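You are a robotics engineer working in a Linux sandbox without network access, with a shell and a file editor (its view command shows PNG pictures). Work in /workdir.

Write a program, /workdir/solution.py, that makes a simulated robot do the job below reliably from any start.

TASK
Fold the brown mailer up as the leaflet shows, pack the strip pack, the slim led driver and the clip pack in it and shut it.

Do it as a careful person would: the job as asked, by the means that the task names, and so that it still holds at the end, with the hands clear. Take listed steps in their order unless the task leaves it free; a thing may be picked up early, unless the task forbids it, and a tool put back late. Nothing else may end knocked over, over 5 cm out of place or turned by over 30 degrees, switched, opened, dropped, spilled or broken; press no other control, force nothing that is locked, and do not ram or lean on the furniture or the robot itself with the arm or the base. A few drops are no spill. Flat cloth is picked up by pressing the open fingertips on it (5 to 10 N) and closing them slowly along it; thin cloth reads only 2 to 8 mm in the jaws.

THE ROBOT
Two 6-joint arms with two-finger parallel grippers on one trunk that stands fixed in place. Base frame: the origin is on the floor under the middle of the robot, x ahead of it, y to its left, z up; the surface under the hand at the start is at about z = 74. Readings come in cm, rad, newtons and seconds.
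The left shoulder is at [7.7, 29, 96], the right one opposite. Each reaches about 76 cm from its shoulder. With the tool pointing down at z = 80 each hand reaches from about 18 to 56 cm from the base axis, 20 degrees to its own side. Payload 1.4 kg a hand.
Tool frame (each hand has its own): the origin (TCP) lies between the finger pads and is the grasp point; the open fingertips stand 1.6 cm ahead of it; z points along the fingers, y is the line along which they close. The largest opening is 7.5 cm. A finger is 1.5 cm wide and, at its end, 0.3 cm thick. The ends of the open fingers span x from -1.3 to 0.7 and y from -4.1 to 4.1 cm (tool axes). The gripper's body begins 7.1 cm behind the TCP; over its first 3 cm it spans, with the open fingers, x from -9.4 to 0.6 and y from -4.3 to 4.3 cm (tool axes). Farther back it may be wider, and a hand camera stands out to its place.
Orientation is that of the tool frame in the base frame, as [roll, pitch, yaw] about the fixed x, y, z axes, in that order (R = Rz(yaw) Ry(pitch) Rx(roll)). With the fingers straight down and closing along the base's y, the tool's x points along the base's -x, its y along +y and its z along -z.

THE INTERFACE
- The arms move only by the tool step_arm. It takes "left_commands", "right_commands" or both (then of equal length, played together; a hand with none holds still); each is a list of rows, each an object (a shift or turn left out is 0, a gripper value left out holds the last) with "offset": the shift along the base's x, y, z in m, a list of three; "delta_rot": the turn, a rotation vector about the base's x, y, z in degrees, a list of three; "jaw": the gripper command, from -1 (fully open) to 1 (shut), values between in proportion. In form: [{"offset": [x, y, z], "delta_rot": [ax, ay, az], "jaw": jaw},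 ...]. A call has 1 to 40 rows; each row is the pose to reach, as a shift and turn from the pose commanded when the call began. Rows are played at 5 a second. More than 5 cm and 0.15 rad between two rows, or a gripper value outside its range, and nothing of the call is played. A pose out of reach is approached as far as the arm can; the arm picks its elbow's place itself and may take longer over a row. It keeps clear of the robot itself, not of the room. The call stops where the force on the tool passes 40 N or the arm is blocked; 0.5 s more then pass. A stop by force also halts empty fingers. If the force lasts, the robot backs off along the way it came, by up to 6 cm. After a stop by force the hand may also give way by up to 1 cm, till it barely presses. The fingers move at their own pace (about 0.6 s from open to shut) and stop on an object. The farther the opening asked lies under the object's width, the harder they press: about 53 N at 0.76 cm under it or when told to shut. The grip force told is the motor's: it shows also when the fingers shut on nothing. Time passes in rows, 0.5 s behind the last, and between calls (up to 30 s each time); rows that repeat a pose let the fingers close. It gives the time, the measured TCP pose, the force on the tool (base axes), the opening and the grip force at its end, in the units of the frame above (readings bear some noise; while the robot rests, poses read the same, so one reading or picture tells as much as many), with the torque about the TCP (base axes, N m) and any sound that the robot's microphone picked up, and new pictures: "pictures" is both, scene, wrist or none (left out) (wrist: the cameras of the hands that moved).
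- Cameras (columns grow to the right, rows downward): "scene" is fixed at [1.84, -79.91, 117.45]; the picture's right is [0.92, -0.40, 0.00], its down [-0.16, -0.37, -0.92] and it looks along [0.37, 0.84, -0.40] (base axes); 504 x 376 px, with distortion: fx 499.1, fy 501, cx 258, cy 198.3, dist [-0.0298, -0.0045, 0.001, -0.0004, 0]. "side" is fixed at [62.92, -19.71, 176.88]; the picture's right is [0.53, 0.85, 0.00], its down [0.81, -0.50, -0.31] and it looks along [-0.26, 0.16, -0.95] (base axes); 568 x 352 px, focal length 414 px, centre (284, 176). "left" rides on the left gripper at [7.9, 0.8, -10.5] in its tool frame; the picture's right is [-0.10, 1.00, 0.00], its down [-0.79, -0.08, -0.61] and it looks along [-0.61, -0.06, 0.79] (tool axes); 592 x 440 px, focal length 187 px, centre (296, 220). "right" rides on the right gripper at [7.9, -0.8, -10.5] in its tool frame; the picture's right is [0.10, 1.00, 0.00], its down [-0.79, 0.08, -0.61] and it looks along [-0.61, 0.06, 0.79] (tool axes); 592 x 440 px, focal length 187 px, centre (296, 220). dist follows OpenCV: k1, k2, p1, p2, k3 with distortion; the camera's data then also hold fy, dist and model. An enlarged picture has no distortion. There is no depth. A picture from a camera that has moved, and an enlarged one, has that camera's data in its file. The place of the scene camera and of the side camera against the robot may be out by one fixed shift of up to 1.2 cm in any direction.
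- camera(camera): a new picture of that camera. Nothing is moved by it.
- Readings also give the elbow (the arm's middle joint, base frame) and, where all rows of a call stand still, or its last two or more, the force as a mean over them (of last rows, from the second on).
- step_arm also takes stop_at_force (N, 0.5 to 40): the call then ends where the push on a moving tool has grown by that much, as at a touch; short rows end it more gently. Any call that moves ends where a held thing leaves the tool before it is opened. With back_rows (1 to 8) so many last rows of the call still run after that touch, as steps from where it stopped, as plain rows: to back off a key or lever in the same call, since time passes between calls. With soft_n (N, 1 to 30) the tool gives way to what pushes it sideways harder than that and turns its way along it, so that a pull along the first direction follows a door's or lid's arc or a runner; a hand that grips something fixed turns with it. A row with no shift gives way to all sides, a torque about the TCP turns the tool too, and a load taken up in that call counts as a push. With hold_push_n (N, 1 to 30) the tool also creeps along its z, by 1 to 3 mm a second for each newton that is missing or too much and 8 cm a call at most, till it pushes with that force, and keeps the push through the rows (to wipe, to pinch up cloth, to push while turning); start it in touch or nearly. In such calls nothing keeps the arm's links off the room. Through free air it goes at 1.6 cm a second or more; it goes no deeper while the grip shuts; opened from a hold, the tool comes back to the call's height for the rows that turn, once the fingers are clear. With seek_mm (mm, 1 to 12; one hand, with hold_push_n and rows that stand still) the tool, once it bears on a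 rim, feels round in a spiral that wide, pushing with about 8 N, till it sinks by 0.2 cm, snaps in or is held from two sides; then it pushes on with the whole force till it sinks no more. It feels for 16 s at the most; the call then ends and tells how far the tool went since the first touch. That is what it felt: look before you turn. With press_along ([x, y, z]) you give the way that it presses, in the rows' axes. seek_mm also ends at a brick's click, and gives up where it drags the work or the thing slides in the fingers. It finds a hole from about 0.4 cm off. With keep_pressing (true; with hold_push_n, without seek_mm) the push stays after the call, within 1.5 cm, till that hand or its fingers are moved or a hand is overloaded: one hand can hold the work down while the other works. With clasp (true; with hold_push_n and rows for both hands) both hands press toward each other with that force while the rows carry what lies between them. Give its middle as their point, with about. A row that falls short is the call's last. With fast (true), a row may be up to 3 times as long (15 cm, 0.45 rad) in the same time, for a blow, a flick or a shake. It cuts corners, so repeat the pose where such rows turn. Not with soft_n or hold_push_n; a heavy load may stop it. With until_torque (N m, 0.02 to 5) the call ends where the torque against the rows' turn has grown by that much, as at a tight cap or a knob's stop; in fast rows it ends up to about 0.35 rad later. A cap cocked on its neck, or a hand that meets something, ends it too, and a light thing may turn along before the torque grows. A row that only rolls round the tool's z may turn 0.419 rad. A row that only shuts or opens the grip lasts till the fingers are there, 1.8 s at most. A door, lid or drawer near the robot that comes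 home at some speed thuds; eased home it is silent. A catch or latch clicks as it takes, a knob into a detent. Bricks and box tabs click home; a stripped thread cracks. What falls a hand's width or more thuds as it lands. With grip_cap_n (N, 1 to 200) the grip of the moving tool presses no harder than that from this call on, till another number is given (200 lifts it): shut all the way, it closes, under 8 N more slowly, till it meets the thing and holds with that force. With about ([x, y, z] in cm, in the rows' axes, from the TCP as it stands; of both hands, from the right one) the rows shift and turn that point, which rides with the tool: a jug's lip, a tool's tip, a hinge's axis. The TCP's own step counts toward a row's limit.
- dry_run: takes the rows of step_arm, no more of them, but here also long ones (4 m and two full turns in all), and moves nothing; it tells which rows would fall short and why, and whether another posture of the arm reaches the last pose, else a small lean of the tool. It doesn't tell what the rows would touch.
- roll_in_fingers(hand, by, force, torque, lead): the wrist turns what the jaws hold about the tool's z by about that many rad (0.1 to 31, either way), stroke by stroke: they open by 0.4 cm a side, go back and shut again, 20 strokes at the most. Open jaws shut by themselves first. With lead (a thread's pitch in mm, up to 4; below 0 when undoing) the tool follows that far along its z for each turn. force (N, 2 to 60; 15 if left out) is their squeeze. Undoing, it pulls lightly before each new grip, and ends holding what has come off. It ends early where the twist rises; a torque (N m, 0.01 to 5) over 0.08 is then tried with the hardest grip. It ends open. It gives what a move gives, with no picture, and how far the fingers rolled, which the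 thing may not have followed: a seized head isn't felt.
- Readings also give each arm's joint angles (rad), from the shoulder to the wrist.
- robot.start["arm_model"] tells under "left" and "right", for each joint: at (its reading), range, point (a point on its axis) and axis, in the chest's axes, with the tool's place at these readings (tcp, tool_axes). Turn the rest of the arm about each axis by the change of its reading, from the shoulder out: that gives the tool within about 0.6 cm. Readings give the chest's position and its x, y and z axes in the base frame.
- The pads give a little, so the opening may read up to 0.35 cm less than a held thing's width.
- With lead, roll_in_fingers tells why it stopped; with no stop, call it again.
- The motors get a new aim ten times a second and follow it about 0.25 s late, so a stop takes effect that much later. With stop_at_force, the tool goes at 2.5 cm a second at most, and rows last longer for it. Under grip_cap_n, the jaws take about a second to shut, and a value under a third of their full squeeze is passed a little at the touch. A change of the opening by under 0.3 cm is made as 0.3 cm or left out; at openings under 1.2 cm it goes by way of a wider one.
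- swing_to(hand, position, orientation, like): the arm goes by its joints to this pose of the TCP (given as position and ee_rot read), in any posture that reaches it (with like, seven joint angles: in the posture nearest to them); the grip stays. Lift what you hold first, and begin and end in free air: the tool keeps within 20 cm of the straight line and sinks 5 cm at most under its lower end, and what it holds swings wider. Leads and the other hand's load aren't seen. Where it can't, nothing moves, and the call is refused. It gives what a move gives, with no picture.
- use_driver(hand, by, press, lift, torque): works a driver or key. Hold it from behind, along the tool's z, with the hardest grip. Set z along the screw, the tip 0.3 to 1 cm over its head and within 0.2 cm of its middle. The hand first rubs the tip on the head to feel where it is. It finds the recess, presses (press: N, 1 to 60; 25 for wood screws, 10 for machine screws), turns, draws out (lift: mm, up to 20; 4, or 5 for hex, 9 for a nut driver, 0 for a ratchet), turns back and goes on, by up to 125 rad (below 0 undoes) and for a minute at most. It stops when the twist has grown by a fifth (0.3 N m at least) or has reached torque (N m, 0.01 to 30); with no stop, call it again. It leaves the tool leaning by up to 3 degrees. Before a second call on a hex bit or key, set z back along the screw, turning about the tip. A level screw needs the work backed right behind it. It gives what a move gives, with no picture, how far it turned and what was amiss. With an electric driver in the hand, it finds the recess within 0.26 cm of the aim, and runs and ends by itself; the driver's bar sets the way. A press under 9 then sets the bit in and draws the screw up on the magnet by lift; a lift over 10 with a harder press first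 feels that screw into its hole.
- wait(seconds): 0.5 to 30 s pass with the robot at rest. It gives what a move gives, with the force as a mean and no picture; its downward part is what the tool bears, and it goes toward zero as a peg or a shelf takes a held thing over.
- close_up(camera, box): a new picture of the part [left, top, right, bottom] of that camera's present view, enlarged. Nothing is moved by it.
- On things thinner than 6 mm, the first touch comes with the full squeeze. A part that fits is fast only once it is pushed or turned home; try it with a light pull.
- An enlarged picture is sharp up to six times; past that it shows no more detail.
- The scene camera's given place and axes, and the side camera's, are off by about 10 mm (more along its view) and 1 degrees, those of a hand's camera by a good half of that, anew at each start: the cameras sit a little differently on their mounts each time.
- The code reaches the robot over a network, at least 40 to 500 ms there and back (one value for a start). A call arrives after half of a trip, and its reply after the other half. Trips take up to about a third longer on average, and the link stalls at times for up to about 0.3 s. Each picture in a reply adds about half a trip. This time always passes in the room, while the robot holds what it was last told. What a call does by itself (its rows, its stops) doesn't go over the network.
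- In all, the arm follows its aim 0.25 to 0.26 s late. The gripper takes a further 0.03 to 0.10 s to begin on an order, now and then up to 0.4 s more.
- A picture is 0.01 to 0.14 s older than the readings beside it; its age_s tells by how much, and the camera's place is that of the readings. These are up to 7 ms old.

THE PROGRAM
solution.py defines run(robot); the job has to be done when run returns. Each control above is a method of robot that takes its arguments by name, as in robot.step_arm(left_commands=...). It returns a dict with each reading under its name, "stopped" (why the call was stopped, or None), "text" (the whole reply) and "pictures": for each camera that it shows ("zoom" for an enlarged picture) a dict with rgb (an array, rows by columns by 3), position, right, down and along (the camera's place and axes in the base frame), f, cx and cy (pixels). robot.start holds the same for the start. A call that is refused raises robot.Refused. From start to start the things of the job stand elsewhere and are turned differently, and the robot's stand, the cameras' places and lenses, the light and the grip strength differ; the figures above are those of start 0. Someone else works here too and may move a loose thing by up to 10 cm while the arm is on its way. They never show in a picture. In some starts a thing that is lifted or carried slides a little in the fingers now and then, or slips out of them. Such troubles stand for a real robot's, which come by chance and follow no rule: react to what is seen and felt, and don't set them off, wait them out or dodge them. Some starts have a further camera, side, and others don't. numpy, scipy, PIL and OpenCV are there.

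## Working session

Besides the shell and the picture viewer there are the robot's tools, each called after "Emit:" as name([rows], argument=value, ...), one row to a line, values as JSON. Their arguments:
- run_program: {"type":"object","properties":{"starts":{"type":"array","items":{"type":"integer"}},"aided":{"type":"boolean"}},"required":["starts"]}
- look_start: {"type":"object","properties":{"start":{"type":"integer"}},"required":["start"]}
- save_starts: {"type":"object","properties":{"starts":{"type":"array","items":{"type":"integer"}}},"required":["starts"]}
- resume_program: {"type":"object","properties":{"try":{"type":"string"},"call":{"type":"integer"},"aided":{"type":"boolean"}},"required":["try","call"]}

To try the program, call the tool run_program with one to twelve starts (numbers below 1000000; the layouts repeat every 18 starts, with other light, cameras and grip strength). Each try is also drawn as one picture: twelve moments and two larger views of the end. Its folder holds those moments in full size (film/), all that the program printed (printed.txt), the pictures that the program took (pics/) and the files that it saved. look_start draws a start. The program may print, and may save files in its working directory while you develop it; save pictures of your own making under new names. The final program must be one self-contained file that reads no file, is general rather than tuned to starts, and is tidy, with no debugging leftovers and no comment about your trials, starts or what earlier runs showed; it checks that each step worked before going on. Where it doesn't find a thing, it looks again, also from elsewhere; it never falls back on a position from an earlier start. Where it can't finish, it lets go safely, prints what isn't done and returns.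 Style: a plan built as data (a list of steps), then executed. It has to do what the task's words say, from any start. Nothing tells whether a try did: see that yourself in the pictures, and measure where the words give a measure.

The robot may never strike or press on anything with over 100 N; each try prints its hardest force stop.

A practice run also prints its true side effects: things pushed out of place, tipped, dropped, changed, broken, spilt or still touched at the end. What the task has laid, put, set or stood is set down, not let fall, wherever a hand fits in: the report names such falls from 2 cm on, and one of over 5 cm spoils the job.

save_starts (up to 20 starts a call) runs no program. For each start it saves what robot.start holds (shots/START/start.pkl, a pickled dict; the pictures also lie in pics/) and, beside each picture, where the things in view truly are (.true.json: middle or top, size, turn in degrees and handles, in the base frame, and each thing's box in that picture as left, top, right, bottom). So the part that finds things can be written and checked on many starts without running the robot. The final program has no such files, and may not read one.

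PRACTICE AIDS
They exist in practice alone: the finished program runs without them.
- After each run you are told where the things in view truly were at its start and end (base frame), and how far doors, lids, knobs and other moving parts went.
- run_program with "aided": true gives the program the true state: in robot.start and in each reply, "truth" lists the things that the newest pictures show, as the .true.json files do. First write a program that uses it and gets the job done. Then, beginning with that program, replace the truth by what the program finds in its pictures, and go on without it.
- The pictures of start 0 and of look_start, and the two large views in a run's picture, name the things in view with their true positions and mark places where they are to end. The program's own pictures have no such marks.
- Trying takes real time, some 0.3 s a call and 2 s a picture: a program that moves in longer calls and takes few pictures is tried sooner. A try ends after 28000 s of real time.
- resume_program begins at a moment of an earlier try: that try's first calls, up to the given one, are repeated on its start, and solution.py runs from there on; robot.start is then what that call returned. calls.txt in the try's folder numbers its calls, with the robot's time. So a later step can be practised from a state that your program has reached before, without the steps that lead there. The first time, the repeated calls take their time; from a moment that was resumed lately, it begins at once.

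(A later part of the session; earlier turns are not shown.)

```bash
cd /workdir && cat src/c_vision.py
```

```text
# ----------------------------------------------------------------------------------- seeing

CARD_HUE = 0.24
FINGER_CORNER = (0.42, 0.16, 1.6)  # the corner of a fingertip that the hand's camera sees foremost


class View:
    """A picture of a hand's camera, with its colours balanced on the grey gripper."""

    def __init__(self, picture):
        left, _, right = np.linalg.svd(np.stack([picture['right'], picture['down'], picture['along']], 1))
        self.pose = pose(picture['position'], left @ right)
        self.focus, self.centre = picture['f'], np.array([picture['cx'], picture['cy']]) - 0.5
        rgb = picture['rgb'].astype(np.float32)
        column = int(self.centre[0])
        grey = rgb[-35:, column - 25:column + 25].mean((0, 1))
        self.rgb = rgb * (grey.mean() / grey)
        self.light = self.rgb.mean(2)
        self.warmth = self.rgb[..., 0] - self.rgb[..., 2]
        self.hue = self.warmth / (self.light + 8)
        self.gripper = np.zeros_like(self.light)

    def pixels(self, points, camera=None):
        seen = apply(inverse(self.pose if camera is None else camera), points)
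        return self.focus * seen[..., :2] / np.maximum(seen[..., 2:], 0.5) + self.centre

    def on_level(self, pixels, height):
        rays = np.c_[(pixels - self.centre) / self.focus, np.ones(len(pixels))] @ self.pose[:3, :3].T
        return self.pose[:3, 3] + rays * ((height - self.pose[2, 3]) / np.minimum(rays[:, 2:], -0.05))

    def mark_gripper(self, hand_pose, width):
        """Notes which pixels the hand itself covers."""
        parts = [[(x, y, z) for x in (-9.6, 0.9) for y in (-4.7, 4.7) for z in (-6.2, -13)]]
        for sign in (-1, 1):
            parts.append([(x, sign * (width / 2 + y), z) for x, thick, z in (
                (-0.6, 0.4, 1.8), (0.8, 0.4, 1.8), (-9.6, 2.7, -5), (0.8, 2.7, -5), (0.8, 2.7, -6.6))
                for y in (-0.1, thick)])
        for part in parts:
            corners = self.pixels(apply(hand_pose, part)).round().astype(np.int32)
            cv2.fillConvexPoly(self.gripper, cv2.convexHull(corners), 1)


def sample(image, pixels):
    """An image's values at a table of pixel positions; not a number outside of it."""
    pixels = pixels.astype(np.float32)
    return cv2.remap(image, pixels[..., 0], pixels[..., 1], cv2.INTER_LINEAR, borderValue=np.nan)


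def draw_blank():
    """A map of the flat blank at 10 cells a cm: the number of the panel, or -1."""
    chart = np.full((700, 700), -1, np.int32)
    for number, (*_, outline) in enumerate(PANELS.values()):
        cv2.fillPoly(chart, [(outline[:, ::-1] * 10 + 350).round().astype(np.int32)], number)
    return chart


def trace_outlines():
    """Points half a cm apart round each panel: the panel's number, the point, the way out."""
    rows = []
    for number, (*_, outline) in enumerate(PANELS.values()):
        sense = np.sign(cv2.contourArea(outline.astype(np.float32), True))
        for start, end in zip(outline, np.roll(outline, -1, 0)):
            count, along = round(2 * np.linalg.norm(end - start)), unit(end - start)
            rows += [[number, *(start + (end - start) * (k + 0.5) / count), 0, sense * along[1], -sense * along[0], 0]
                     for k in range(count)]
    rows = np.array(rows)
    return rows[:, 0].astype(int), rows[:, 1:4], rows[:, 4:]


BLANK = draw_blank()
EDGE_PANEL, EDGE_POINT, EDGE_OUT = trace_outlines()
# For each crease, the edge points that turn with it.
TURNS_WITH = {name: EDGE_PANEL == number for number, name in enumerate(PANELS)}
for _name in reversed(PANELS):
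    if PANELS[_name][0]:
        TURNS_WITH[PANELS[_name][0]] = TURNS_WITH[PANELS[_name][0]] | TURNS_WITH[_name]


def panel_at(points):
    cells = np.clip(np.round(points[..., :2] * 10 + 350), 0, 699).astype(int)
    return BLANK[cells[..., 0], cells[..., 1]]


def first_hit(frames, eye, points):
    """Where the rays from the eye first meet a panel, as a share of the way to their points."""
    start = np.einsum('pij,pi->pj', frames[:, :3, :3], eye - frames[:, :3, 3])[:, None]
    rays = (points - eye) @ frames[:, :3, :3]
    share = -start[..., 2] / np.where(np.abs(rays[..., 2]) < 1e-6, 1e-6, rays[..., 2])
    hit = (share > 0) & (panel_at(start + share[..., None] * rays) == np.arange(len(frames))[:, None])
    return np.where(hit, share, np.inf).min(0)


class Contour:
    """The edges of the mailer that a camera should see against the room."""

    def __init__(self, view, camera, frames):
        eye, axes = camera[:3, 3], frames[EDGE_PANEL, :3, :3]
        points = np.einsum('nij,nj->ni', axes, EDGE_POINT) + frames[EDGE_PANEL, :3, 3]
        out, normal = np.einsum('nij,nj->ni', axes, EDGE_OUT), axes[..., 2]
        distance = np.linalg.norm(eye - points, axis=1)
        facing = np.sum((eye - points) * normal, 1) / distance
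        across = np.cross(points - eye, np.cross(normal, out))
        across *= (np.sign(np.sum(across * out, 1)) / np.linalg.norm(across, axis=1))[:, None]
        seen = (np.abs(facing) > 0.15) & (apply(inverse(camera), points)[:, 2] > 2)
        seen &= first_hit(frames, eye, points - 0.2 * out) > 0.99
        for gap in (0.3, 0.7):
            seen &= np.isinf(first_hit(frames, eye, points + gap * across))
        points = points + CARD / 2 * np.sign(facing)[:, None] * normal
        pixels = view.pixels(points, camera)
        seen &= sample(view.gripper, pixels[None])[0] == 0
        self.index, self.points, self.pixels = np.nonzero(seen)[0], points[seen], pixels[seen]
        along = view.pixels(self.points + 0.01 * np.cross(normal, out)[seen], camera) - self.pixels
        self.normals = along[:, ::-1] * [1, -1] / np.linalg.norm(along, axis=1, keepdims=True)
        outward = view.pixels(self.points + 0.01 * across[seen], camera) - self.pixels
        self.normals *= np.sign(np.sum(outward * self.normals, 1))[:, None]
        # How many pixels an edge moves outward for each cm that its point moves.
        slope = -np.sum(self.normals * (self.pixels - view.centre), 1)
        depth = apply(inverse(camera), self.points)[:, 2:]
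        self.gradient = np.c_[view.focus * self.normals, slope] / depth @ camera[:3, :3].T

    def turning(self, point, axis):
        return np.sum(self.gradient * np.cross(axis, self.points - point), 1)

    def search(self, view, reach):
        """How far outward the card ends in the picture at each point; not a number where it doesn't."""
        steps = np.arange(-np.ceil(reach.max()) - 3, np.ceil(reach.max()) + 3.1, 0.5)
        line = self.pixels[:, None] + steps[:, None] * self.normals[:, None]
        warmth, light, hue, gripper = (sample(image, line) for image in (view.warmth, view.light, view.hue, view.gripper))
        inner, outer, steps = np.s_[:, :-12], np.s_[:, 12:], steps[6:-6]
        fits = (hue[inner] > CARD_HUE) & (hue[outer] < hue[inner] - 0.17) & (light[outer] > 0.4 * light[inner])
        fits &= (gripper[outer] == 0) & (np.abs(steps) <= reach[:, None])
        drop = np.nan_to_num(warmth[:, 4:-8] - warmth[:, 8:-4])
        best = np.clip((fits * drop * np.exp(-0.5 * (steps / reach[:, None]) ** 2)).argmax(1), 1, len(steps) - 2)
        before, peak, after = (drop[np.arange(len(best)), best + k] for k in (-1, 0, 1))
        fine = np.clip(0.5 * (before - after) / np.minimum(before - 2 * peak + after, -1e-6), -0.5, 0.5)
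        return np.where(fits[np.arange(len(best)), best] & (peak > 7), steps[best] + fine / 2, np.nan)


class Fit:
    """The mailer's place and angles, and the cameras' poses, that bring its edges onto the pictures'."""

    def __init__(self, views, place, angles, doubts, shift, camera_doubt=(0.1, 0.004)):
        self.views, self.start = views, (place, angles)
        self.spread = np.r_[shift, shift, 3 * shift, [doubts.get(name, 0.3 if name == 'base' else 1) for name in PANELS],
                            np.tile(np.repeat(camera_doubt, 3), len(views))]
        self.set_state(np.zeros(len(self.spread)))
        for narrowing in (1, 1, 0.6, 0.4, 0.25, 0.15, 0.08, 0.04, 0):
            self.improve(narrowing)

    def set_state(self, state):
        self.state = state
        self.place = self.start[0] @ flat(*state[:3], 0)
        self.angles = {name: self.start[1][name] + change for name, change in zip(PANELS, state[3:])}
        self.cameras = [view.pose @ twist(six) for view, six in zip(self.views, state[3 + len(PANELS):].reshape(-1, 6))]

    def improve(self, narrowing):
        frames = np.array([self.place @ panel(name, self.angles) for name in PANELS])
        slopes, misses, reaches, self.contours = [np.zeros((0, len(self.state)))], [[]], [[]], []
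        for number, (view, camera) in enumerate(zip(self.views, self.cameras)):
            contour = Contour(view, camera, frames)
            if not len(contour.index):
                continue
            slope = np.zeros((len(contour.index), len(self.state)))
            slope[:, :2] = contour.gradient @ self.start[0][:3, :2]
            slope[:, 2] = contour.turning(self.place[:3, 3], np.radians(UP))
            for column, (name, (_, point, axis, _)), frame in zip(slope.T[3:], PANELS.items(), frames):
                column[:] = TURNS_WITH[name][contour.index] * contour.turning(
                    apply(frame, point), np.radians(frame[:3, :3] @ axis))
            first = 3 + len(PANELS) + 6 * number
            slope[:, first:first + 3] = -contour.gradient @ camera[:3, :3]
            slope[:, first + 3:first + 6] = -np.transpose([contour.turning(camera[:3, 3], axis) for axis in camera[:3, :3].T])
            reach = np.clip(2.5 * narrowing * np.linalg.norm(slope * self.spread, axis=1), 3, 45)
            contour.miss = contour.search(view, reach)
            found = np.isfinite(contour.miss)
            slopes.append(slope[found]), misses.append(contour.miss[found]), reaches.append(reach[found])
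            self.contours.append(contour)
        slope, miss, reach = np.concatenate(slopes), np.concatenate(misses), np.concatenate(reaches)
        change = np.zeros(len(self.state))
        for _ in range(4):
            weight = 1 / (1 + (5 * (miss - slope @ change) / reach) ** 2) / (reach / 3) ** 2
            self.information = slope.T @ (slope * weight[:, None]) + np.diag(self.spread ** -2)
            change = np.linalg.solve(self.information, slope.T @ (weight * miss) - self.state / self.spread ** 2)
        self.set_state(self.state + change)
        self.matches = int(np.sum(np.abs(miss - slope @ change) < 1.2))
        self.support = self.matches / max(1, sum(len(contour.index) for contour in self.contours))


def fit_mailer(views, place, angles, doubts, shift):
    fit = Fit(views, place, angles, doubts, shift)
    return fit.place, {**angles, **{name: fit.angles[name] for name in doubts}}


def find_blank(views):
    """The rough place of the flat blank, and how well it matches."""
    grid = np.stack(np.meshgrid(np.arange(-20, 100.0), np.arange(-70, 70.0), [TABLE], indexing='ij'), -1)[:, :, 0]
    chart = 0
    for view in views:
        pixels = view.pixels(grid)
        known = (sample(view.gripper, pixels) == 0) & (apply(inverse(view.pose), grid)[..., 2] > 2)
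        chart = chart + known * np.where(sample(view.hue, pixels) > CARD_HUE, 1, -1).astype(np.float32)
    cells = np.stack(np.meshgrid(np.arange(-36, 37), np.arange(-36, 37), [0], indexing='ij'), -1)[:, :, 0]
    best = (-np.inf,)
    for yaw in range(-180, 180, 3):
        shape = (panel_at(apply(flat(0, 0, -yaw), cells)) >= 0).astype(np.float32)
        template = 2 * shape - cv2.dilate(shape, np.ones((9, 9)))
        _, score, _, (column, row) = cv2.minMaxLoc(cv2.matchTemplate(chart, template, cv2.TM_CCORR))
        best = max(best, (score / np.abs(template).sum() / len(views), *grid[row + 36, column + 36, :2], yaw))
    return flat(*best[1:]), best[0]


def find_fingertips(view, hand_pose, width):
    """The pixels of both fingertips, or None if they don't stand out."""
    found = []
    for sign in (-1, 1):
        corner = np.add(FINGER_CORNER, width / 2 * V) * [1, sign, 1]
        tip, root = view.pixels(apply(hand_pose, [corner, corner + [0, 0.2 * sign, -2.5]]))
        along = (root - tip) / 100
        across = along[::-1] * [-1, 1]
        patch = tip + np.arange(-110, 176)[:, None, None] * along + np.arange(-110, 110)[:, None] * across
        image = sample(view.light, patch)
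        dark, light = np.percentile(image[-48:], 8), np.median(image[:95])
        if not light > 1.6 * dark + 10:
            return None
        _, labels = cv2.connectedComponents((image < (dark + light) / 2).astype(np.uint8))
        rows, columns = np.nonzero(labels == np.bincount(labels[-1][labels[-1] > 0], minlength=1).argmax())
        near = (rows > rows.min() + 4) & (rows < rows.min() + 12)
        if rows.min() == 0 or not near.any():
            return None
        found.append(patch[rows.min(), round(columns[near].mean())])
    return np.array(found)


# Length, width and height; the colour channel that stands out on the thing, and by how much.
THINGS = {'strip pack': ((12.2, 3.2, 1.6), 2, 0.17), 'slim led driver': ((8.8, 3.8, 1.8), 1, 0.1),
          'clip pack': ((5.6, 4.2, 1.7), 0, 0.4)}
COMPASS = np.array([heading(azimuth)[:2] for azimuth in range(180, 540, 15)])


def corners_of(name, levels=(0, 1)):
    return np.array([(x, y, z) for x in (-0.5, 0.5) for y in (-0.5, 0.5) for z in levels]) * THINGS[name][0]


def coloured_corners(name):
    """The packs are coloured all round, the driver only by a patch at each end of its top."""
    return corners_of(name) if 'pack' in name else corners_of(name, (1,)) * [0.95, 0.61, 1]


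def patches(view, name):
    """The outlines of the largest patches of a thing's colour."""
    _, channel, least = THINGS[name]
    rgb = cv2.GaussianBlur(view.rgb, (0, 0), 0.6)
    lead = (rgb[..., channel] - np.delete(rgb, channel, 2).max(2)) / (view.light + 15)
    outlines, _ = cv2.findContours((lead > least).astype(np.uint8), cv2.RETR_EXTERNAL, cv2.CHAIN_APPROX_NONE)
    return sorted((outline[:, 0].astype(float) for outline in outlines if len(outline) > 7), key=len)[-25:]


def fit_thing(view, name, pixels, posed, first, ways=COMPASS, weights=0):
    """Poses a thing so that its colour reaches as far as the pixels do, each way. Gives the miss in cm, too."""
    def misses(state):
        reach = (view.pixels(apply(posed(state), coloured_corners(name))) @ ways.T).max(0)
        return np.r_[reach - (pixels @ ways.T).max(0) - 0.2, weights * state]

    fit = least_squares(misses, first, loss='soft_l1', x_scale='jac')
    scale = np.linalg.norm(posed(fit.x)[:3, 3] - view.pose[:3, 3]) / view.focus
    return scale * np.sqrt(np.mean(fit.fun[:len(ways)] ** 2)), fit.x


def find_thing(view, name, level=TABLE):
    """The pose of the middle of a thing's underside, or None if it isn't seen lying flat at that level."""
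    size, best, least = np.ptp(coloured_corners(name), axis=0), None, 0.22
    for pair in combinations_with_replacement(patches(view, name), 2):
        pixels = np.concatenate(pair)
        top = view.on_level(pixels, level + THINGS[name][0][2])
        middle, sides, yaw = cv2.minAreaRect(top[:, :2].astype(np.float32))
        if 0.8 < max(sides) / size[0] < 1.7 and 0.6 < min(sides) / size[1] < 2.2:
            for turn in (0, 90):
                miss, state = fit_thing(view, name, pixels, lambda at: flat(*at, level), [*middle, yaw + turn])
                if miss < least:
                    best, least = flat(*state, level), miss
    return best


def find_slide(view, name, hand_pose, held):
    """How far a thing has slid and turned between the fingers, from its end that faces the camera."""
    def posed(state):
        return hand_pose @ slid(held, *state)

    fits = [fit_thing(view, name, pixels, posed, [0, 0], COMPASS[:13], np.array([1, 0.3]))
            for pixels in patches(view, name) if len(pixels) > 50]
    miss, state = min(fits, key=lambda fit: fit[0], default=(np.inf, None))
    return state if miss < 0.25 else None


def slid(held, shift, turn):
    """A thing's pose in the tool's frame, after it slid along the table and turned between the fingertips."""
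    thing = inverse(held)
    return hinge(np.array([0, 0, 1]), V, turn) @ shifted(thing, shift * np.cross(V, thing[:3, 2]))


def bare_table(view, points, besides):
    """Which of the points are seen to be bare table, apart from the body with the given corners."""
    colour, own = np.ptp(view.rgb, axis=2), np.zeros_like(view.light)
    cv2.fillConvexPoly(own, cv2.convexHull(view.pixels(besides).round().astype(np.int32)), 1)
    own = cv2.dilate(own, np.ones((15, 15)))
    light, colour, gripper, own = (sample(image, view.pixels(points)) for image in (view.light, colour, view.gripper, own))
    usual = np.median(light[(gripper == 0) & (own == 0) & (colour < 0.2 * light)])
    return (own > 0) | (gripper == 0) & (np.abs(light - usual) < 0.35 * usual) & (colour < 0.2 * usual)
```

```bash
cd /workdir && cat src/d_job.py src/d_setup.py src/e_poses.py
```

```text
# ------------------------------------------------------------------------- moving the hands

OPEN = 7.5


class Job:
    """The robot's two hands, and what is known of the mailer and the things to pack."""

    def __init__(self, robot):
        self.robot, self.reading = robot, robot.start
        self.aims = {hand: self.read(hand) for hand in SIDE}
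        self.arms = {hand: Arm(hand, inverse(self.read(hand)) @ View(robot.start['pictures'][hand]).pose)
                     for hand in SIDE}
        self.place = flat(35, 0, 0)
        self.angles = dict.fromkeys(PANELS, 0.0)
        self.things = {}
        self.heard = ''

    def call(self, control, **arguments):
        reply = getattr(self.robot, control)(**arguments)
        if 'left_position' in reply:
            self.reading = reply
        self.heard += ' '.join(re.findall('heard: (.*)', reply['text']))
        return reply

    def read(self, hand):
        axes = Rotation.from_euler('xyz', self.reading[hand + '_ee_rot']).as_matrix()
        return pose(self.reading[hand + '_position'], axes)

    def width(self, hand):
        return self.reading[hand + '_width']

    def to_room(self, hand, frame):
        return self.place @ mirrored(hand, frame)

    def from_room(self, hand, frame):
        return mirrored(hand, inverse(self.place) @ frame)

    def true(self, hand):
        return self.arms[hand].true(self.read(hand))

    def at(self, hand):
        return self.from_room(hand, self.true(hand))

    def aim(self, hand):
        return self.from_room(hand, self.arms[hand].true(self.aims[hand]))

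    def margin(self, hand, poses):
        return min(self.arms[hand].margin(self.to_room(hand, frame)) for frame in poses)

    def pushing(self, hand, frame, force, part=FINGER_END):
        """The aim that makes a part of the tool exert a force when the tool is at this pose."""
        mirror = np.array([1, SIDE[hand], 1])
        force = self.place[:3, :3] @ (mirror * force)
        return self.from_room(hand, self.arms[hand].sprung(self.to_room(hand, frame), force, mirror * part))

    def command(self, hand, frame):
        aim = self.aims[hand]
        return {'offset': ((frame[:3, 3] - aim[:3, 3]) / 100).tolist(),
                'delta_rot': np.degrees(rotation_vector(frame[:3, :3] @ aim[:3, :3].T)).tolist()}

    def play(self, rows, widths, **options):
        """Plays rows of poses as the robot reads them. Tells whether it stopped at a touch."""
        hitches = 0
        while any(rows.values()):
            commands = {}
            for hand, way in rows.items():
                commands[hand + '_commands'] = [self.command(hand, frame) for frame in way[:40]]
                for row, width in zip(commands[hand + '_commands'], widths.get(hand, [])):
                    row['jaw'] = float(np.clip(1 - 2 * width / OPEN, -1, 1))
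            reply = self.call('step_arm', **commands, **options)
            stopped = reply['stopped'] or ''
            short = re.search(r'out of reach.*?row (\d+) \((.*?short by ([\d.]+) cm and ([\d.]+) rad)', reply['text'])
            hitches += bool(stopped or short)
            if 'now the measured one' in stopped:
                count = len(next(iter(rows.values())))
                rows = {hand: rows.get(hand, [self.aims[hand]] * count) for hand in SIDE}
            self.aims.update({hand: self.read(hand) if stopped or short else way[:40][-1]
                              for hand, way in rows.items()})
            if not stopped and not short:
                done = 40
            elif 'as much as was asked' in stopped:
                return True
            elif 'left the tool' in stopped and hitches < 20:
                done = int(re.search(r'row (\d+)', stopped).group(1)) - 1
            elif not stopped and float(short.group(3)) < 2.5 and float(short.group(4)) < 0.12 and hitches < 8:
                done = int(short.group(1))
            else:
                raise Trouble(stopped or short.group(2))
            bridge, _ = self.lay_out({hand: way[done:done + 1] for hand, way in rows.items()}, 4)
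            widths = {hand: [*np.repeat(way[done:done + 1], len(bridge[hand])), *way[done + 1:]]
                      for hand, way in widths.items()}
            rows = {hand: bridge[hand] + way[done + 1:] for hand, way in rows.items()}
        return False

    def lay_out(self, ways, step):
        """Rows from the present aims through the ways' poses, and the row at which each is reached."""
        rows, last, marks = {hand: [] for hand in ways}, dict(self.aims), []
        for goals in zip(*ways.values()):
            count = 1
            for hand, goal in zip(ways, goals):
                axes = [self.arms[hand].between(last[hand], goal, share)[:3, :3] for share in np.linspace(0, 1, 7)]
                turn = 6 * max(np.linalg.norm(rotation_vector(b @ a.T)) for a, b in zip(axes, axes[1:]))
                distance = np.linalg.norm(goal[:3, 3] - last[hand][:3, 3])
                count = max(count, int(np.ceil(max(distance / step, turn / 0.12) - 1e-6)))
            for hand, goal in zip(ways, goals):
                rows[hand] += [self.arms[hand].between(last[hand], goal, (k + 1) / count) for k in range(count)]
                last[hand] = goal
            marks.append(len(rows[hand]) - 1)
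        return rows, marks

    def travel(self, ways, widths=None, step=2.5, hold=0, **options):
        """Leads hands through true poses in the room; a width is one for all poses or one for each."""
        ways = {hand: [self.arms[hand].told(frame) for frame in np.reshape(way, (-1, 4, 4))]
                for hand, way in ways.items()}
        rows, marks = self.lay_out(ways, step)
        rows = {hand: way + way[-1:] * hold for hand, way in rows.items()}
        widths = {hand: np.interp(np.arange(len(rows[hand])), marks, np.broadcast_to(width, len(marks)))
                  for hand, width in (widths or {}).items() if width is not None}
        return self.play(rows, widths, **options)

    def move_both(self, ways, widths=None, **options):
        return self.travel({hand: self.to_room(hand, np.array(way)) for hand, way in ways.items()},
                           widths, **options)

    def move(self, hand, way, width=None, **options):
        return self.move_both({hand: way}, {hand: width}, **options)

    def grip(self, hand, frame, low=0.1, high=0.8):
        """Shuts the fingers at a pose, anew if they stop short of a firm grip. Tells whether they hold card."""
        self.move(hand, frame, 0, step=1, hold=2)
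        for _ in range(3):
            if self.reading[hand + '_grasp_force'] < 25:
                self.move(hand, frame, self.width(hand) + 0.35, hold=1)
                self.move(hand, frame, 0, hold=2)
        return low < self.width(hand) < high

    def let_go(self, hand, width=3, back=7):
        here = self.at(hand)
        self.move(hand, here, width, hold=2)
        self.move(hand, backed(here, back), step=3)

    def settle(self, hand, frame):
        """Aims beyond a pose by what the hand lags behind; the aim's height is the pose's."""
        here, aim = self.at(hand), self.aim(hand)
        position = aim[:3, 3] + frame[:3, 3] - here[:3, 3]
        position[2] = frame[2, 3]
        self.move(hand, pose(position, frame[:3, :3] @ here[:3, :3].T @ aim[:3, :3]), step=0.6, hold=1)

    def look(self, doubts=None, hands=SIDE, shift=1.0):
        """Measures the mailer's place, doubtful by shift, and the angles named: name -> (guess, doubt)."""
        views = [self.view(hand) for hand in hands]
        doubts = doubts or {}
        self.angles.update({name: guess for name, (guess, _) in doubts.items()})
        self.place, self.angles = fit_mailer(
            views, self.place, self.angles, {name: doubt for name, (_, doubt) in doubts.items()}, shift)

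    def view(self, hand):
        picture = self.call('camera', camera=hand)['pictures'][hand]
        view, arm = View(picture), self.arms[hand]
        view.pose = self.true(hand) @ arm.mount
        view.mark_gripper(self.true(hand), self.width(hand))
        return view


# ---------------------------------------------------------- finding the blank, calibrating

# From the middle of the blank: ahead, outward, up; azimuth and tilt of the fingers; roll.
CALIBRATION_POSES = ((0, 14, 16, 0, 10, 0), (6, 12, 9, -50, 35, 60), (-2, 17, 7, -80, 40, -50),
                     (8, 14, 14, -20, 25, -60), (2, 13, 8, -10, 5, 60), (10, 17, 11, -60, 45, 10),
                     (0, 10, 6, -40, 20, -10))


def look_for_blank(job):
    for x, y in ((34, 14), (42, 22), (30, 26)):
        job.travel({hand: mirrored(hand, tool([x, y, TABLE + 22], -UP, -U)) for hand in SIDE},
                   dict.fromkeys(SIDE, OPEN), step=4, hold=1)
        job.place, score = find_blank([job.view(hand) for hand in SIDE])
        if score > 0.45:
            return
    raise Trouble('the blank was not found')


def solve_errors(job, cameras, fingertips):
    """Fits both arms' errors and the blank's place to the camera poses and fingertips that were seen."""
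    start = job.place

    def misses(state):
        job.place = start @ flat(*state[36:], 0)
        for arm, errors in zip(job.arms.values(), state[:36].reshape(2, 18)):
            arm.set_errors(errors)
        views = []
        for arm, joints, camera, weight in cameras:
            error = inverse(job.place @ camera) @ arm.true_at(joints) @ arm.mount
            views.append(weight @ np.r_[error[:3, 3], rotation_vector(error[:3, :3])])
        return views

    def costs(state):
        terms = [miss / (1 + miss @ miss / 40) ** 0.25 for miss in misses(state)]
        for arm, width, rays in fingertips:
            tips = apply(inverse(arm.mount), np.add(FINGER_CORNER, width / 2 * V) * [[1, -1, 1], [1, 1, 1]])
            terms.append((tips[:, :2] / tips[:, 2:] - rays).ravel() / 0.0015)
        return np.concatenate(terms + [state / np.r_[Arm.SPREAD, Arm.SPREAD, 10, 10, 30]])

    first = np.concatenate([arm.errors for arm in job.arms.values()] + [np.zeros(3)])
    return np.linalg.norm(np.reshape(misses(least_squares(costs, first, max_nfev=8).x), (-1, 6)), axis=1)


def calibrate(job):
    """Views of the flat blank from many postures tell where hands and cameras truly are."""
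    for _ in range(3):
        look_for_blank(job)
        middle = flat(np.clip(job.place[0, 3], 33, 40), job.place[1, 3] / 2, 0)
        cameras, fingertips = [], []
        for u, v, z, azimuth, tilt, roll in CALIBRATION_POSES:
            axes = hinge(np.zeros(3), heading(azimuth - 90), tilt) @ flat(0, 0, roll, 0) @ tool(UP, -UP, -U)
            job.travel({hand: middle @ mirrored(hand, pose([u, v, z], axes[:3, :3])) for hand in SIDE}, step=4, hold=2)
            for hand, arm in job.arms.items():
                view = job.view(hand)
                fit = Fit([view], job.place, job.angles, dict.fromkeys(PANELS, 0.01), 0.001, (1.5, 0.07))
                if fit.matches > 100 and fit.support > 0.6:
                    doubt = np.linalg.inv(fit.information[-6:, -6:]) + np.diag(np.repeat([0.05, 0.003], 3) ** 2)
                    cameras.append((arm, arm.joints(job.read(hand)), inverse(job.place) @ fit.cameras[0],
                                    np.linalg.cholesky(np.linalg.inv(doubt)).T))
                tips = find_fingertips(view, job.true(hand), job.width(hand))
                if tips is not None:
                    fingertips.append((arm, job.width(hand), (tips - view.centre) / view.focus))
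            misses = solve_errors(job, cameras, fingertips)
        if np.sum(misses < 8) >= 12:
            return
    raise Trouble('the views of the blank did not agree')


# ----------------------------------------------------------------------- poses of the hands

LOOKOUT = tool([-7, 15, 21], lean(-62, 38), -U)
ASIDE = shifted(LOOKOUT, 8 * V)


def finger(which, width):
    """The end of one finger, on the side of the tool's y that is given by the sign."""
    return np.array([0.08, which * width / 2, 1.6])


def ear_panel(wall, wall_angle, ear_angle):
    return panel(f'left {wall} ear', {wall: wall_angle, f'left {wall} ear': ear_angle})


def holder(height):
    """Shut fingers that hold the flat blank down."""
    return tool([8, 3, height], lean(-50, 18), V)


def on_ear(ear, reach, tilt=12, skew=0, width=4):
    """The lower of two open fingers at the back ear of the flat blank."""
    point = apply(ear_panel('back', 0, ear), [9.3, EAR_V + reach, -CARD / 2])
    return tool(point, lean(-90 - skew, tilt), heading(180 - skew), finger(1, width))


def low_grip(wall, ear, slant=22):
    """A grip on a back ear that is possible while its wall is low."""
    return ear_panel('back', wall, ear) @ tool([9, EAR_V + 2.1, 0], heading(-90 - slant), -U)


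def high_grip(wall, ear):
    """A grip on a back ear that is possible once its wall is steep."""
    return ear_panel('back', wall, ear) @ tool([9.6, EAR_V + 2.1, 0], heading(-136), U)


def clamp(wall=90):
    """A grip on the front wall over its top edge."""
    return panel('front', {'front': wall}) @ tool([-10.1, 6, 0], heading(-33), V, TCP)


def scoop(wall, u, height, width):
    """The clamp's attitude, with its lower fingertip at a given place."""
    axes = clamp(wall)[:3, :3]
    return pose([u, 5.2, height] - axes @ finger(-np.sign(axes[2, 1]), width), axes)


# By the ear's angle: azimuth and tilt of the fingers, azimuth of the camera, height on the wall.
EAR_SWEEP = {'back': {-30: (-90, 38, 200, 2.4), 20: (-90, 38, 215, 2.2), 60: (-88, 36, 242, 1.6),
                      100: (-65, 33, 250, 1.4), 135: (-54, 35, 258, 1.4), 165: (-41, 41, 258, 1.4)},
             'front': {-30: (-70, 34, 240, 2.2), 20: (-70, 34, 240, 2.0), 60: (-80, 32, 250, 1.6),
                       100: (-86, 27, 255, 1.4), 135: (-92, 27, 255, 1.4), 165: (-100, 25, 255, 1.4)}}


def ear_sweep(wall, wall_angle, ear):
    """Shut fingers behind an ear, and the way they push it."""
    table = EAR_SWEEP[wall]
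    azimuth, tilt, camera, height = (np.interp(ear, list(table), column) for column in zip(*table.values()))
    frame = ear_panel(wall, wall_angle, ear)
    point = apply(frame, [(BASE_U + height) * (1 if wall == 'back' else -1), EAR_V + 4.5, -0.35])
    return tool(point, lean(azimuth, tilt), heading(camera)), frame[:3, 2]


def behind_lid(wall):
    """Shut fingers behind the upper corner of the lid, which stands in line with the back wall."""
    return tool(apply(panel('lid', {'back': wall}), [23.2, 7.2, -0.14]), lean(-82, 62), -U, (0.7, 0, 1.6))


BOTH_EARS = tool([1, EAR_V, 1.2], lean(0, 35), -U)


def astride(height):
    """The fingers on either side of a side wall."""
    return tool([-1, 9.5, height], lean(0, 26), -U)


def side_tool(point, tilt, part):
    """The fingers close along v and are tilted inward."""
    return tool(point, cos(26) * lean(-90, tilt) + sin(26) * U, -U, part)


def roller(outer, fold, tilt, width):
    """One finger on the inner wall, which is folded so far from the outer one; and the way it pushes."""
    frame = panel('left inner', {'left outer': outer, 'left top': fold / 2, 'left inner': fold / 2})
    return side_tool(apply(frame, [-1.5, INNER_V + 4, -0.2]), tilt, (0.3, -width / 2 - 0.05, 1.6)), frame[:3, 2]


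def roller_span(fold):
    """The tilt and width that put the roller's other finger on the upright outer wall."""
    tilt = min(50, 90 - fold / 2)
    inner = apply(roller(90, fold, tilt, 0)[0], (0.3, -0.05, 1.6))
    return tilt, min(7.4, (10.05 - inner[1]) / cos(tilt))


def squeezer(tilt, width, height):
    """The outer finger low on the outer wall."""
    return side_tool([-1.5, 10.02, height], tilt, (0.3, width / 2, 1.6))


def lid_grip(back):
    """A grip on the upright lid and its flat wing."""
    return tool(apply(panel('lid', {'back': back}), [LID_U + 8, 6.7, 0]), lean(-90, 52), UP)


def wing_roller(back, wing, gap):
    """One finger on the wing, the other a gap behind the lid: pose, width and the way it pushes."""
    angles = {'back': back, 'left wing': wing}
    frame = panel('left wing', angles)
    point = apply(frame, [LID_U + 6.3, WING_V + 4.5, -CARD / 2 - 0.22 * max(0, cos(wing))])
    rear = apply(panel('lid', angles), [LID_U + 6.3, 0, -CARD / 2])[0] + gap
    width = max(0, rear - point[0])
    return tool(point + width / 2 * U, lean(-94, 52), UP), width, frame[:3, 2]


def tuck_sweep(back, tuck):
    """Shut fingers behind the tuck flap of the upright lid, and the way they push it."""
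    frame = panel('tuck', {'back': back, 'tuck': tuck})
    part = (np.interp(tuck, [60, 120], [0.65, 0.1]), 0, 1.6)
    return tool(apply(frame, [TUCK_U + 4.6, 0, -CARD / 2]), lean(-75, 45), -U, part), frame[:3, 2]


def cross_tool(point, tilt, slant, part):
    """The fingers close along u; they are tilted toward the lid and slanted inward."""
    return tool(point, cos(slant) * lean(0, tilt) - sin(slant) * V, V, part)


def nudger(u, height):
    """Shut fingers in the box, tilted so as to pass between the front wall and the lid."""
    return cross_tool([u, 0, height], np.interp(u, [-1.1, 1, 2.3, 4.4], [9, 15, 20, 26]), 15, FINGER_END)


PEEK = cross_tool([0, -4, 10], 12, 0, FINGER_END)


def lid_cup(lid, tuck, tilt, slack):
    """One finger on the tuck flap, the other on the lid or some slack off it: pose and width."""
    angles = {'back': 90, 'lid': lid, 'tuck': tuck}
    point, top = apply(panel('tuck', angles), [TUCK_U + 4, -3, -CARD / 2]), panel('lid', angles)
    width = (apply(top, [LID_U, 0, -CARD / 2]) - point) @ top[:3, 2] / (lean(0, tilt + 90) @ top[:3, 2]) + slack
    return cross_tool(point, tilt, np.interp(lid, [0, 40], [45, 22]), finger(-1, width)), width


def lid_press(lid, tilt, width):
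    """The rear finger on the lid."""
    point = apply(panel('lid', {'back': 90, 'lid': lid}), [LID_U + 7.5, -3, -CARD / 2])
    return cross_tool(point, tilt, 22, finger(1, width))


def backstop(gap):
    """Shut fingers behind the back wall."""
    return tool([6.04 + gap, 1.5, 4], lean(-90, 62), -U, (0.65, 0, 1.6))
```

```bash
cd /workdir && cat src/f_fold.py
```

```text
# ----------------------------------------------------------------------- folding the walls

MIDDLE = flat(38, 0, 0)


def require(condition, trouble):
    if not condition:
        raise Trouble(trouble)


def carried(job, hand, goal, frame, share=1.0):
    """Where a pose gets to when the mailer is moved that share of the way to a goal in the room."""
    return job.from_room(hand, blend(job.place, goal, share) @ mirrored(hand, frame))


def raising(job, hand):
    """The way of a hand that raises the back wall by its ear, and brings the mailer to the middle."""
    return [carried(job, hand, MIDDLE, low_grip(wall, 42), share) for wall, share in (
        (15, 0), (25, 0.15), (35, 0.4), (45, 0.65), (58, 0.9), (73, 1))]


def first_grip(job):
    """The hand that reaches its back ear best, the skew with which it pries and the slant of its grip."""
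    def merit(choice):
        hand, skew, slant = choice
        poses = [on_ear(0, 6.3), on_ear(28, 7.5), on_ear(22, 9, 45, skew, 3), on_ear(5, 6.8, 45, skew, 3),
                 low_grip(0, 45, slant)]
        margin = min(job.margin(hand, poses + raising(job, hand) * (slant == 22)), job.margin(OTHER[hand], [holder(0)]))
        return (True, slant, -abs(skew), margin) if margin > 0.11 else (False, 0, 0, margin)

    best = max(((hand, skew, slant) for hand in SIDE for skew in (0, 12, 24, 33) for slant in (22, 10, 0)), key=merit)
    require(merit(best)[-1] > 0, 'no hand reaches a back ear')
    return best


def pry_ear(job, hand, force):
    """Lifts a flat ear by pushing a fingertip against its cut edge and raising it."""
    def on_edge(ear, push, reach=5.56):
        axes = ear_panel('back', 0, ear)[:3, :3]
        return job.pushing(hand, shifted(on_ear(ear, reach), felt), axes @ [0, -push, min(2, ear / 8)], tip)

    tip, felt = finger(1, 4), np.zeros(3)
    job.move(hand, [shifted(on_ear(0, 6.7), height * UP) for height in (3, 0.8, -0.35)], 4, step=1, hold=1)
    felt[2] = apply(job.at(hand), tip)[2] - 0.08
    job.move(hand, [on_edge(0, 0, 6.7), on_edge(0, 0, 4.9), on_edge(0, force, 5.2)], step=0.4, hold=1)
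    felt[1] = apply(job.at(hand), tip)[1] - EAR_V - 5.56
    if felt[1] > -1.4:
        job.move(hand, [on_edge(ear, force) for ear in range(5, 51, 5)], step=0.4, hold=1)
    job.move(hand, [on_edge(35, 0), on_edge(28, 0, 7.5)], step=0.8)


def take_back_ear(job, hand, skew, slant):
    helper, ear, ready = OTHER[hand], hand + ' back ear', on_ear(22, 9, 45, skew, 3)
    job.move_both({hand: ready, helper: holder(10)}, {hand: 3, helper: 0}, step=4)
    job.look({ear: (job.angles[ear], 5)}, shift=2)
    job.move(helper, [holder(1.5), holder(0.6), holder(-0.7)], step=1.2)
    for force in (7, 9, 7, 11, 9):
        if job.angles[ear] < 10:
            pry_ear(job, hand, force)
            job.move(hand, ready, 3)
            job.look({ear: (12, 10)})
        if job.angles[ear] >= 10:
            job.move(hand, [on_ear(angle, reach, 45, skew, 3) for angle, reach in (
                (15, 7.5), (5, 6.8), (6, 4.8), (25, 4.6), (43, 4.4), (43, 2.4))], 3, step=1)
            job.move(hand, low_grip(0, 45, slant), 1.2)
            if job.grip(hand, low_grip(0, 45, slant)):
                job.move(helper, [holder(0.8), holder(12)], step=3)
                return
            job.let_go(hand, 3)
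            job.move(hand, ready)
            job.look({ear: (12, 10)})
    raise Trouble('the back ear could not be lifted')


def bring_blank_near(job):
    """Draws the blank to where a hand can take a back ear with the slant that it needs."""
    hand, skew, slant = first_grip(job)
    if slant < 22:
        take_back_ear(job, hand, skew, slant)
        goal = flat(min(37, job.place[0, 3]), 3 * SIDE[hand], 14 * SIDE[hand])
        job.move(hand, [carried(job, hand, goal, low_grip(4, 45, slant), share) for share in (0, 0.5, 1)], step=1.5)
        job.place = goal
        job.move(hand, low_grip(0, 33, slant), step=1)
        job.let_go(hand, 2.5)
        job.look({hand + ' back ear': (20, 10)}, shift=2)


def raise_back_wall(job):
    """One hand raises the wall by its ear, then both take the ears from above."""
    hand, skew, slant = first_grip(job)
    helper = OTHER[hand]
    take_back_ear(job, hand, skew, slant)
    job.travel({helper: MIDDLE @ mirrored(helper, tool([-2, 22, 16], lean(-50, 18), V))}, {helper: 3}, step=4)
    job.move(hand, raising(job, hand), step=1.3, hold=1)
    job.place = MIDDLE
    job.move(helper, backed(high_grip(70, 0), 8), step=4)
    for _ in range(3):
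        job.look({'back': (71, 5), 'base': (0, 2), hand + ' back ear': (40, 5)}, shift=1.5)
        wall = job.angles['back'] - job.angles['base']
        job.move(helper, [backed(high_grip(wall, 0), 4), high_grip(wall, 0)], 3, step=1.5)
        if job.grip(helper, high_grip(wall, 0)):
            break
        job.let_go(helper)
    require(job.width(helper) < 1, 'the raised back wall could not be taken over')
    job.move(hand, low_grip(wall, 35), 3, hold=3)
    job.move(hand, backed(low_grip(wall, 30), 7), step=2)
    job.move(helper, high_grip(92, 0), step=1, hold=1)
    for _ in range(3):
        job.move(hand, backed(shifted(high_grip(90, 0), -U), 8), 4.5, step=2)
        job.look({'back': (89, 4), 'base': (1, 2), hand + ' back ear': (20, 8)})
        job.move(hand, shifted(high_grip(90, 0), -2.6 * sin(job.angles[hand + ' back ear']) * U), step=2)
        if job.grip(hand, high_grip(90, 0)):
            return
        job.let_go(hand, 4)
    raise Trouble('the second back ear could not be taken')


def crease_back_wall(job):
    """Bends the wall far over, so that it will stand upright by itself."""
    def bend(stages, **options):
        job.move_both({hand: [job.pushing(hand, high_grip(wall, ear), force * panel('back', {'back': wall})[:3, 2], TCP)
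                              for wall, ear, force in stages] for hand in SIDE}, step=1, **options)

    goal = flat(46.5, 0, 0)
    job.move_both({hand: carried(job, hand, goal, high_grip(92, 0)) for hand in SIDE}, step=1.5, hold=1)
    job.place = goal
    job.look({'back': (90, 4), 'base': (1, 2), 'left back ear': (0, 4), 'right back ear': (0, 4)})
    bend([(110, -15, 4), (130, -40, 5), (150, -62, 7), (164, -80, 11)], hold=12)
    bend([(150, -62, 3), (130, -40, 2), (110, -15, 1), (92, 0, 0), (90, 12, 0)], hold=1)
    require(all(0.1 < job.width(hand) < 0.8 for hand in SIDE), 'a back ear slipped out')


def raise_front_wall(job):
    """The right hand tips the blank back, the left one takes the front wall from below."""
    goal = flat(44.5, -1.5, -8)
    job.move_both({hand: carried(job, hand, goal, high_grip(88, 4)) for hand in SIDE}, step=1.5, hold=1)
    job.place = goal
    job.let_go('left', 3, 4.5)
    job.move('right', [high_grip(75, 2), high_grip(63, 0)], step=1, hold=1)
    job.move('left', tool([-2, 20, 17], lean(-80, 30), -U), 5, step=4)
    for _ in range(3):
        job.move('left', shifted(scoop(56, -13, 8, 5), 3 * V), 5, step=4)
        job.look({'base': (10, 5), 'back': (74, 5), 'front': (job.angles['front'], 8), 'left back ear': (-4, 6)})
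        job.move('left', [scoop(56, -13.8, 4, 5), scoop(55, -13.4, 0.8, 5), scoop(50, -10, 0.7, 5)], step=1.2)
        job.move('left', [scoop(50, -9.6, 2.5, 5), scoop(50, -9.6, 2.5, 2.5), scoop(50, -8.4, 2.9, 0.3)],
                 [5, 2.5, 0.9], step=0.4)
        if job.grip('left', scoop(50, -8.4, 2.9, 0.3)):
            break
        job.let_go('left', 5)
    require(job.width('left') < 0.8, 'the front wall could not be taken')
    job.move('right', high_grip(63, 0), 3, hold=2)
    job.move('right', [backed(high_grip(63, 0), 5), shifted(backed(high_grip(63, 0), 5), [-3, 3, 6])], step=2)
    job.move('left', [shifted(clamp(wall), UP) for wall in (60, 75, 94)], step=1.2, hold=1)
    require(0.1 < job.width('left') < 0.8, 'the front wall slipped out')
    job.move('left', shifted(clamp(94), -2 * UP), step=0.25, stop_at_force=7)
    job.move('right', LOOKOUT, 0, step=4)
    job.look({'base': (0, 1), 'front': (90, 4), 'back': (78, 8), 'right back ear': (-4, 6)}, shift=1.5)


def centre_mailer(job):
    """The hand on the front wall brings the mailer to where both hands can work on it."""
    goal, start = flat(40, 0, 0), job.aim('left')
    end = carried(job, 'left', goal, start)
    job.move('left', [shifted(start, 0.4 * UP), shifted(end, 0.4 * UP), end], step=1.5, hold=1)
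    job.place = goal
    job.look({'base': (0, 1), 'front': (90, 3), 'back': (job.angles['back'], 3)}, shift=1.5)
    upright = clamp()
    upright[2, 3] = job.at('left')[2, 3] - 0.2
    job.settle('left', upright)
    job.look({'base': (0, 1), 'front': (90, 2), 'back': (job.angles['back'], 2)})


def fold_ear(job, hand, wall):
    """Sweeps an ear far round, so that it springs back to square."""
    def sweep(ear):
        return ear_sweep(wall, job.angles[wall], ear)[0]

    def push(ear):
        frame, way = ear_sweep(wall, job.angles[wall], ear)
        return job.pushing(hand, frame, max(0, 0.8 + 0.024 * ear) * way)

    first = min(job.angles[f'{hand} {wall} ear'], 40)
    start = sweep(first - 18)
    job.move(hand, [shifted(start, [0, 7, 6]), shifted(start, [0, 3, 0.5])], 0, step=3)
    job.move(hand, [start] + [push(ear) for ear in (*np.arange(first, 100, 15), *np.linspace(110, 165, 5))],
             step=1.2, hold=2)
    job.move(hand, [sweep(ear) for ear in (140, 115, 90, 65)] + [shifted(sweep(65), [0, 3, 6])], step=2)


def fold_ears(job, hand):
    todo = ['back', 'front']
    for _ in range(3):
        for wall in todo:
            fold_ear(job, hand, wall)
        job.move(hand, LOOKOUT, step=4)
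        job.look({'back': (job.angles['back'], 8), 'front': (90, 2),
                  f'{hand} back ear': (88, 30), f'{hand} front ear': (88, 30)})
        todo = [wall for wall in ('back', 'front') if job.angles[f'{hand} {wall} ear'] < 70]
        if not todo:
            return
    raise Trouble(f'a {hand} ear did not fold')


def change_hands(job, hand):
    """A hand takes the front wall over from the other."""
    for _ in range(3):
        job.move(hand, backed(clamp(), 7), 4, step=3)
        job.move(hand, clamp(), step=1.5)
        if job.grip(hand, clamp()):
            break
        job.let_go(hand, 4)
    require(job.width(hand) < 0.8, 'the front wall could not be taken over')
    job.let_go(OTHER[hand])
    job.settle(hand, shifted(clamp(), -0.3 * UP))
    job.move(OTHER[hand], LOOKOUT, 0, step=4)
    job.look({'front': (90, 2), 'back': (job.angles['back'], 3)})


def hold_both_walls(job, hand):
    """Sets the back wall upright; then one grip on the overlapping ears holds both walls."""
    aim = 87
    for _ in range(4):
        if job.angles['back'] > 85:
            break
        start = behind_lid(job.angles['back'] - 8)
        job.move(hand, [shifted(backed(start, 7), [-5, 2, 1]), backed(start, 5), start], 0, step=3)
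        job.move(hand, [behind_lid(80), behind_lid(aim)], step=1.2, hold=1)
        job.move(hand, [behind_lid(83), behind_lid(81), backed(behind_lid(81), 7)], step=2)
        job.move(hand, LOOKOUT, step=4)
        job.look({'back': (87, 4), 'front': (90, 2)})
        aim += min(88 - job.angles['back'], 6)
    for _ in range(3):
        job.move(hand, [shifted(BOTH_EARS, [-3, 7, 9]), shifted(BOTH_EARS, 7 * UP)], 3.5, step=3)
        job.move(hand, BOTH_EARS, step=1.5, hold=1)
        if job.grip(hand, BOTH_EARS):
            job.let_go(OTHER[hand])
            return
        job.let_go(hand, 3.5)
    raise Trouble('the ears could not be gripped')


def raise_side(job, hand):
    """The holding hand lifts the mailer a little, so that the fingers get under the flat side."""
    def under(v, height):
        return side_tool([-2.5, v, height], np.interp(v, [22, 26], [50, 36]), FINGER_END)

    helper = OTHER[hand]
    held = job.aim(helper)
    job.move_both({helper: shifted(held, 2.5 * UP), hand: under(27, 6)}, {hand: 0}, step=3)
    job.move(hand, [under(26, 0.9), under(22, 0.9)], step=1.3)
    job.move_both({helper: held, hand: roller(18, 0, 50, 0)[0]}, step=1)
    job.move(hand, [rolling(job, hand, outer, 0, 50, 0, 1.2 + outer / 60) for outer in (30, 45)], step=1.5)


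def rolling(job, hand, outer, fold, tilt, width, force):
    frame, way = roller(outer, fold, tilt, width)
    return job.pushing(hand, frame, force * way, (0.3, -width / 2, 1.6))


def roll_side(job, hand):
    """Stands the outer wall up, and rolls the inner one over the ears and down."""
    job.move(hand, [rolling(job, hand, outer, 0, 50, 0, 1.2 + outer / 60) for outer in (60, 75, 90)], 0,
             step=1.5, hold=1)
    stages = [(20, 50, 2, 3.5), (40, 50, 4.4, 4)]
    stages += [(fold, roller_span(fold)[0], roller_span(fold)[1] + 0.4, 3) for fold in (60, 75, 90)]
    job.move(hand, [rolling(job, hand, 90, *stage) for stage in stages], [stage[2] for stage in stages],
             step=1, hold=1)
    folds = (105, 120, 135)
    job.move(hand, [roller(90, fold, *roller_span(fold))[0] for fold in folds],
             [roller_span(fold)[1] for fold in folds], step=0.6, hold=2)
    job.move(hand, [squeezer(15, 4.6, 1.6), squeezer(8, 4.2, 1)], [4.6, 4.2], step=0.5)
    job.move(hand, [squeezer(2 * (width - 1), width, 1) for width in (3, 2, 0.9)], [3, 2, 0.9], step=0.3)


def seat_side(job, hand):
    """Squeezes the inner wall against the outer one and presses its tabs into their slots."""
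    for v in (9.25, 9.05, 9.4, 9.15):
        on_top = tool([-0.5, v, 7.7], lean(0, 20), -U)
        require(job.grip(hand, squeezer(0, 0.9, 1), 0.6, 1.3), f'the {hand} inner wall did not roll down')
        job.move(hand, squeezer(0, 0.9, 1), 3)
        job.move(hand, astride(9), step=3)
        job.move(hand, shifted(on_top, UP), 0, hold=2)
        job.look()
        job.move(hand, on_top, step=1)
        job.settle(hand, on_top)
        job.move(hand, shifted(job.aim(hand), -1.9 * UP), step=0.4, hold=2)
        bears = job.at(hand)[2, 3] - job.aim(hand)[2, 3] > 0.35
        job.move(hand, shifted(on_top, 1.5 * UP))
        if bears and job.heard.count('click') >= 2:
            return
        job.move(hand, astride(9), 3, hold=1)
        job.move(hand, [astride(3), squeezer(0, 0.9, 1)], step=1.5)
    raise Trouble(f'the {hand} tabs did not click home')


def lock_side(job, hand):
    job.move(hand, LOOKOUT, 0, step=4)
    job.angles['front'] = 88
    job.look({'back': (job.angles['back'], 2)})
    raise_side(job, hand)
    job.angles.update({hand + ' top': 10, hand + ' inner': 9})
    job.look({hand + ' outer': (36, 5)})
    job.heard = ''
    roll_side(job, hand)
    job.angles.update({hand + ' outer': 90, hand + ' top': 90, hand + ' inner': 90})
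    seat_side(job, hand)


def hold_locked_side(job, hand):
    job.move(hand, astride(9), 3, hold=1)
    job.move(hand, astride(3))
    require(job.grip(hand, astride(3), 0.6, 1.3), 'the locked side could not be gripped')
    job.let_go(OTHER[hand])


def let_go_of_box(job, hand):
    job.let_go(hand, 3, 8)
    job.move_both(dict.fromkeys(SIDE, LOOKOUT), step=4)
    job.look({'back': (90, 2), 'front': (90, 2)})
```

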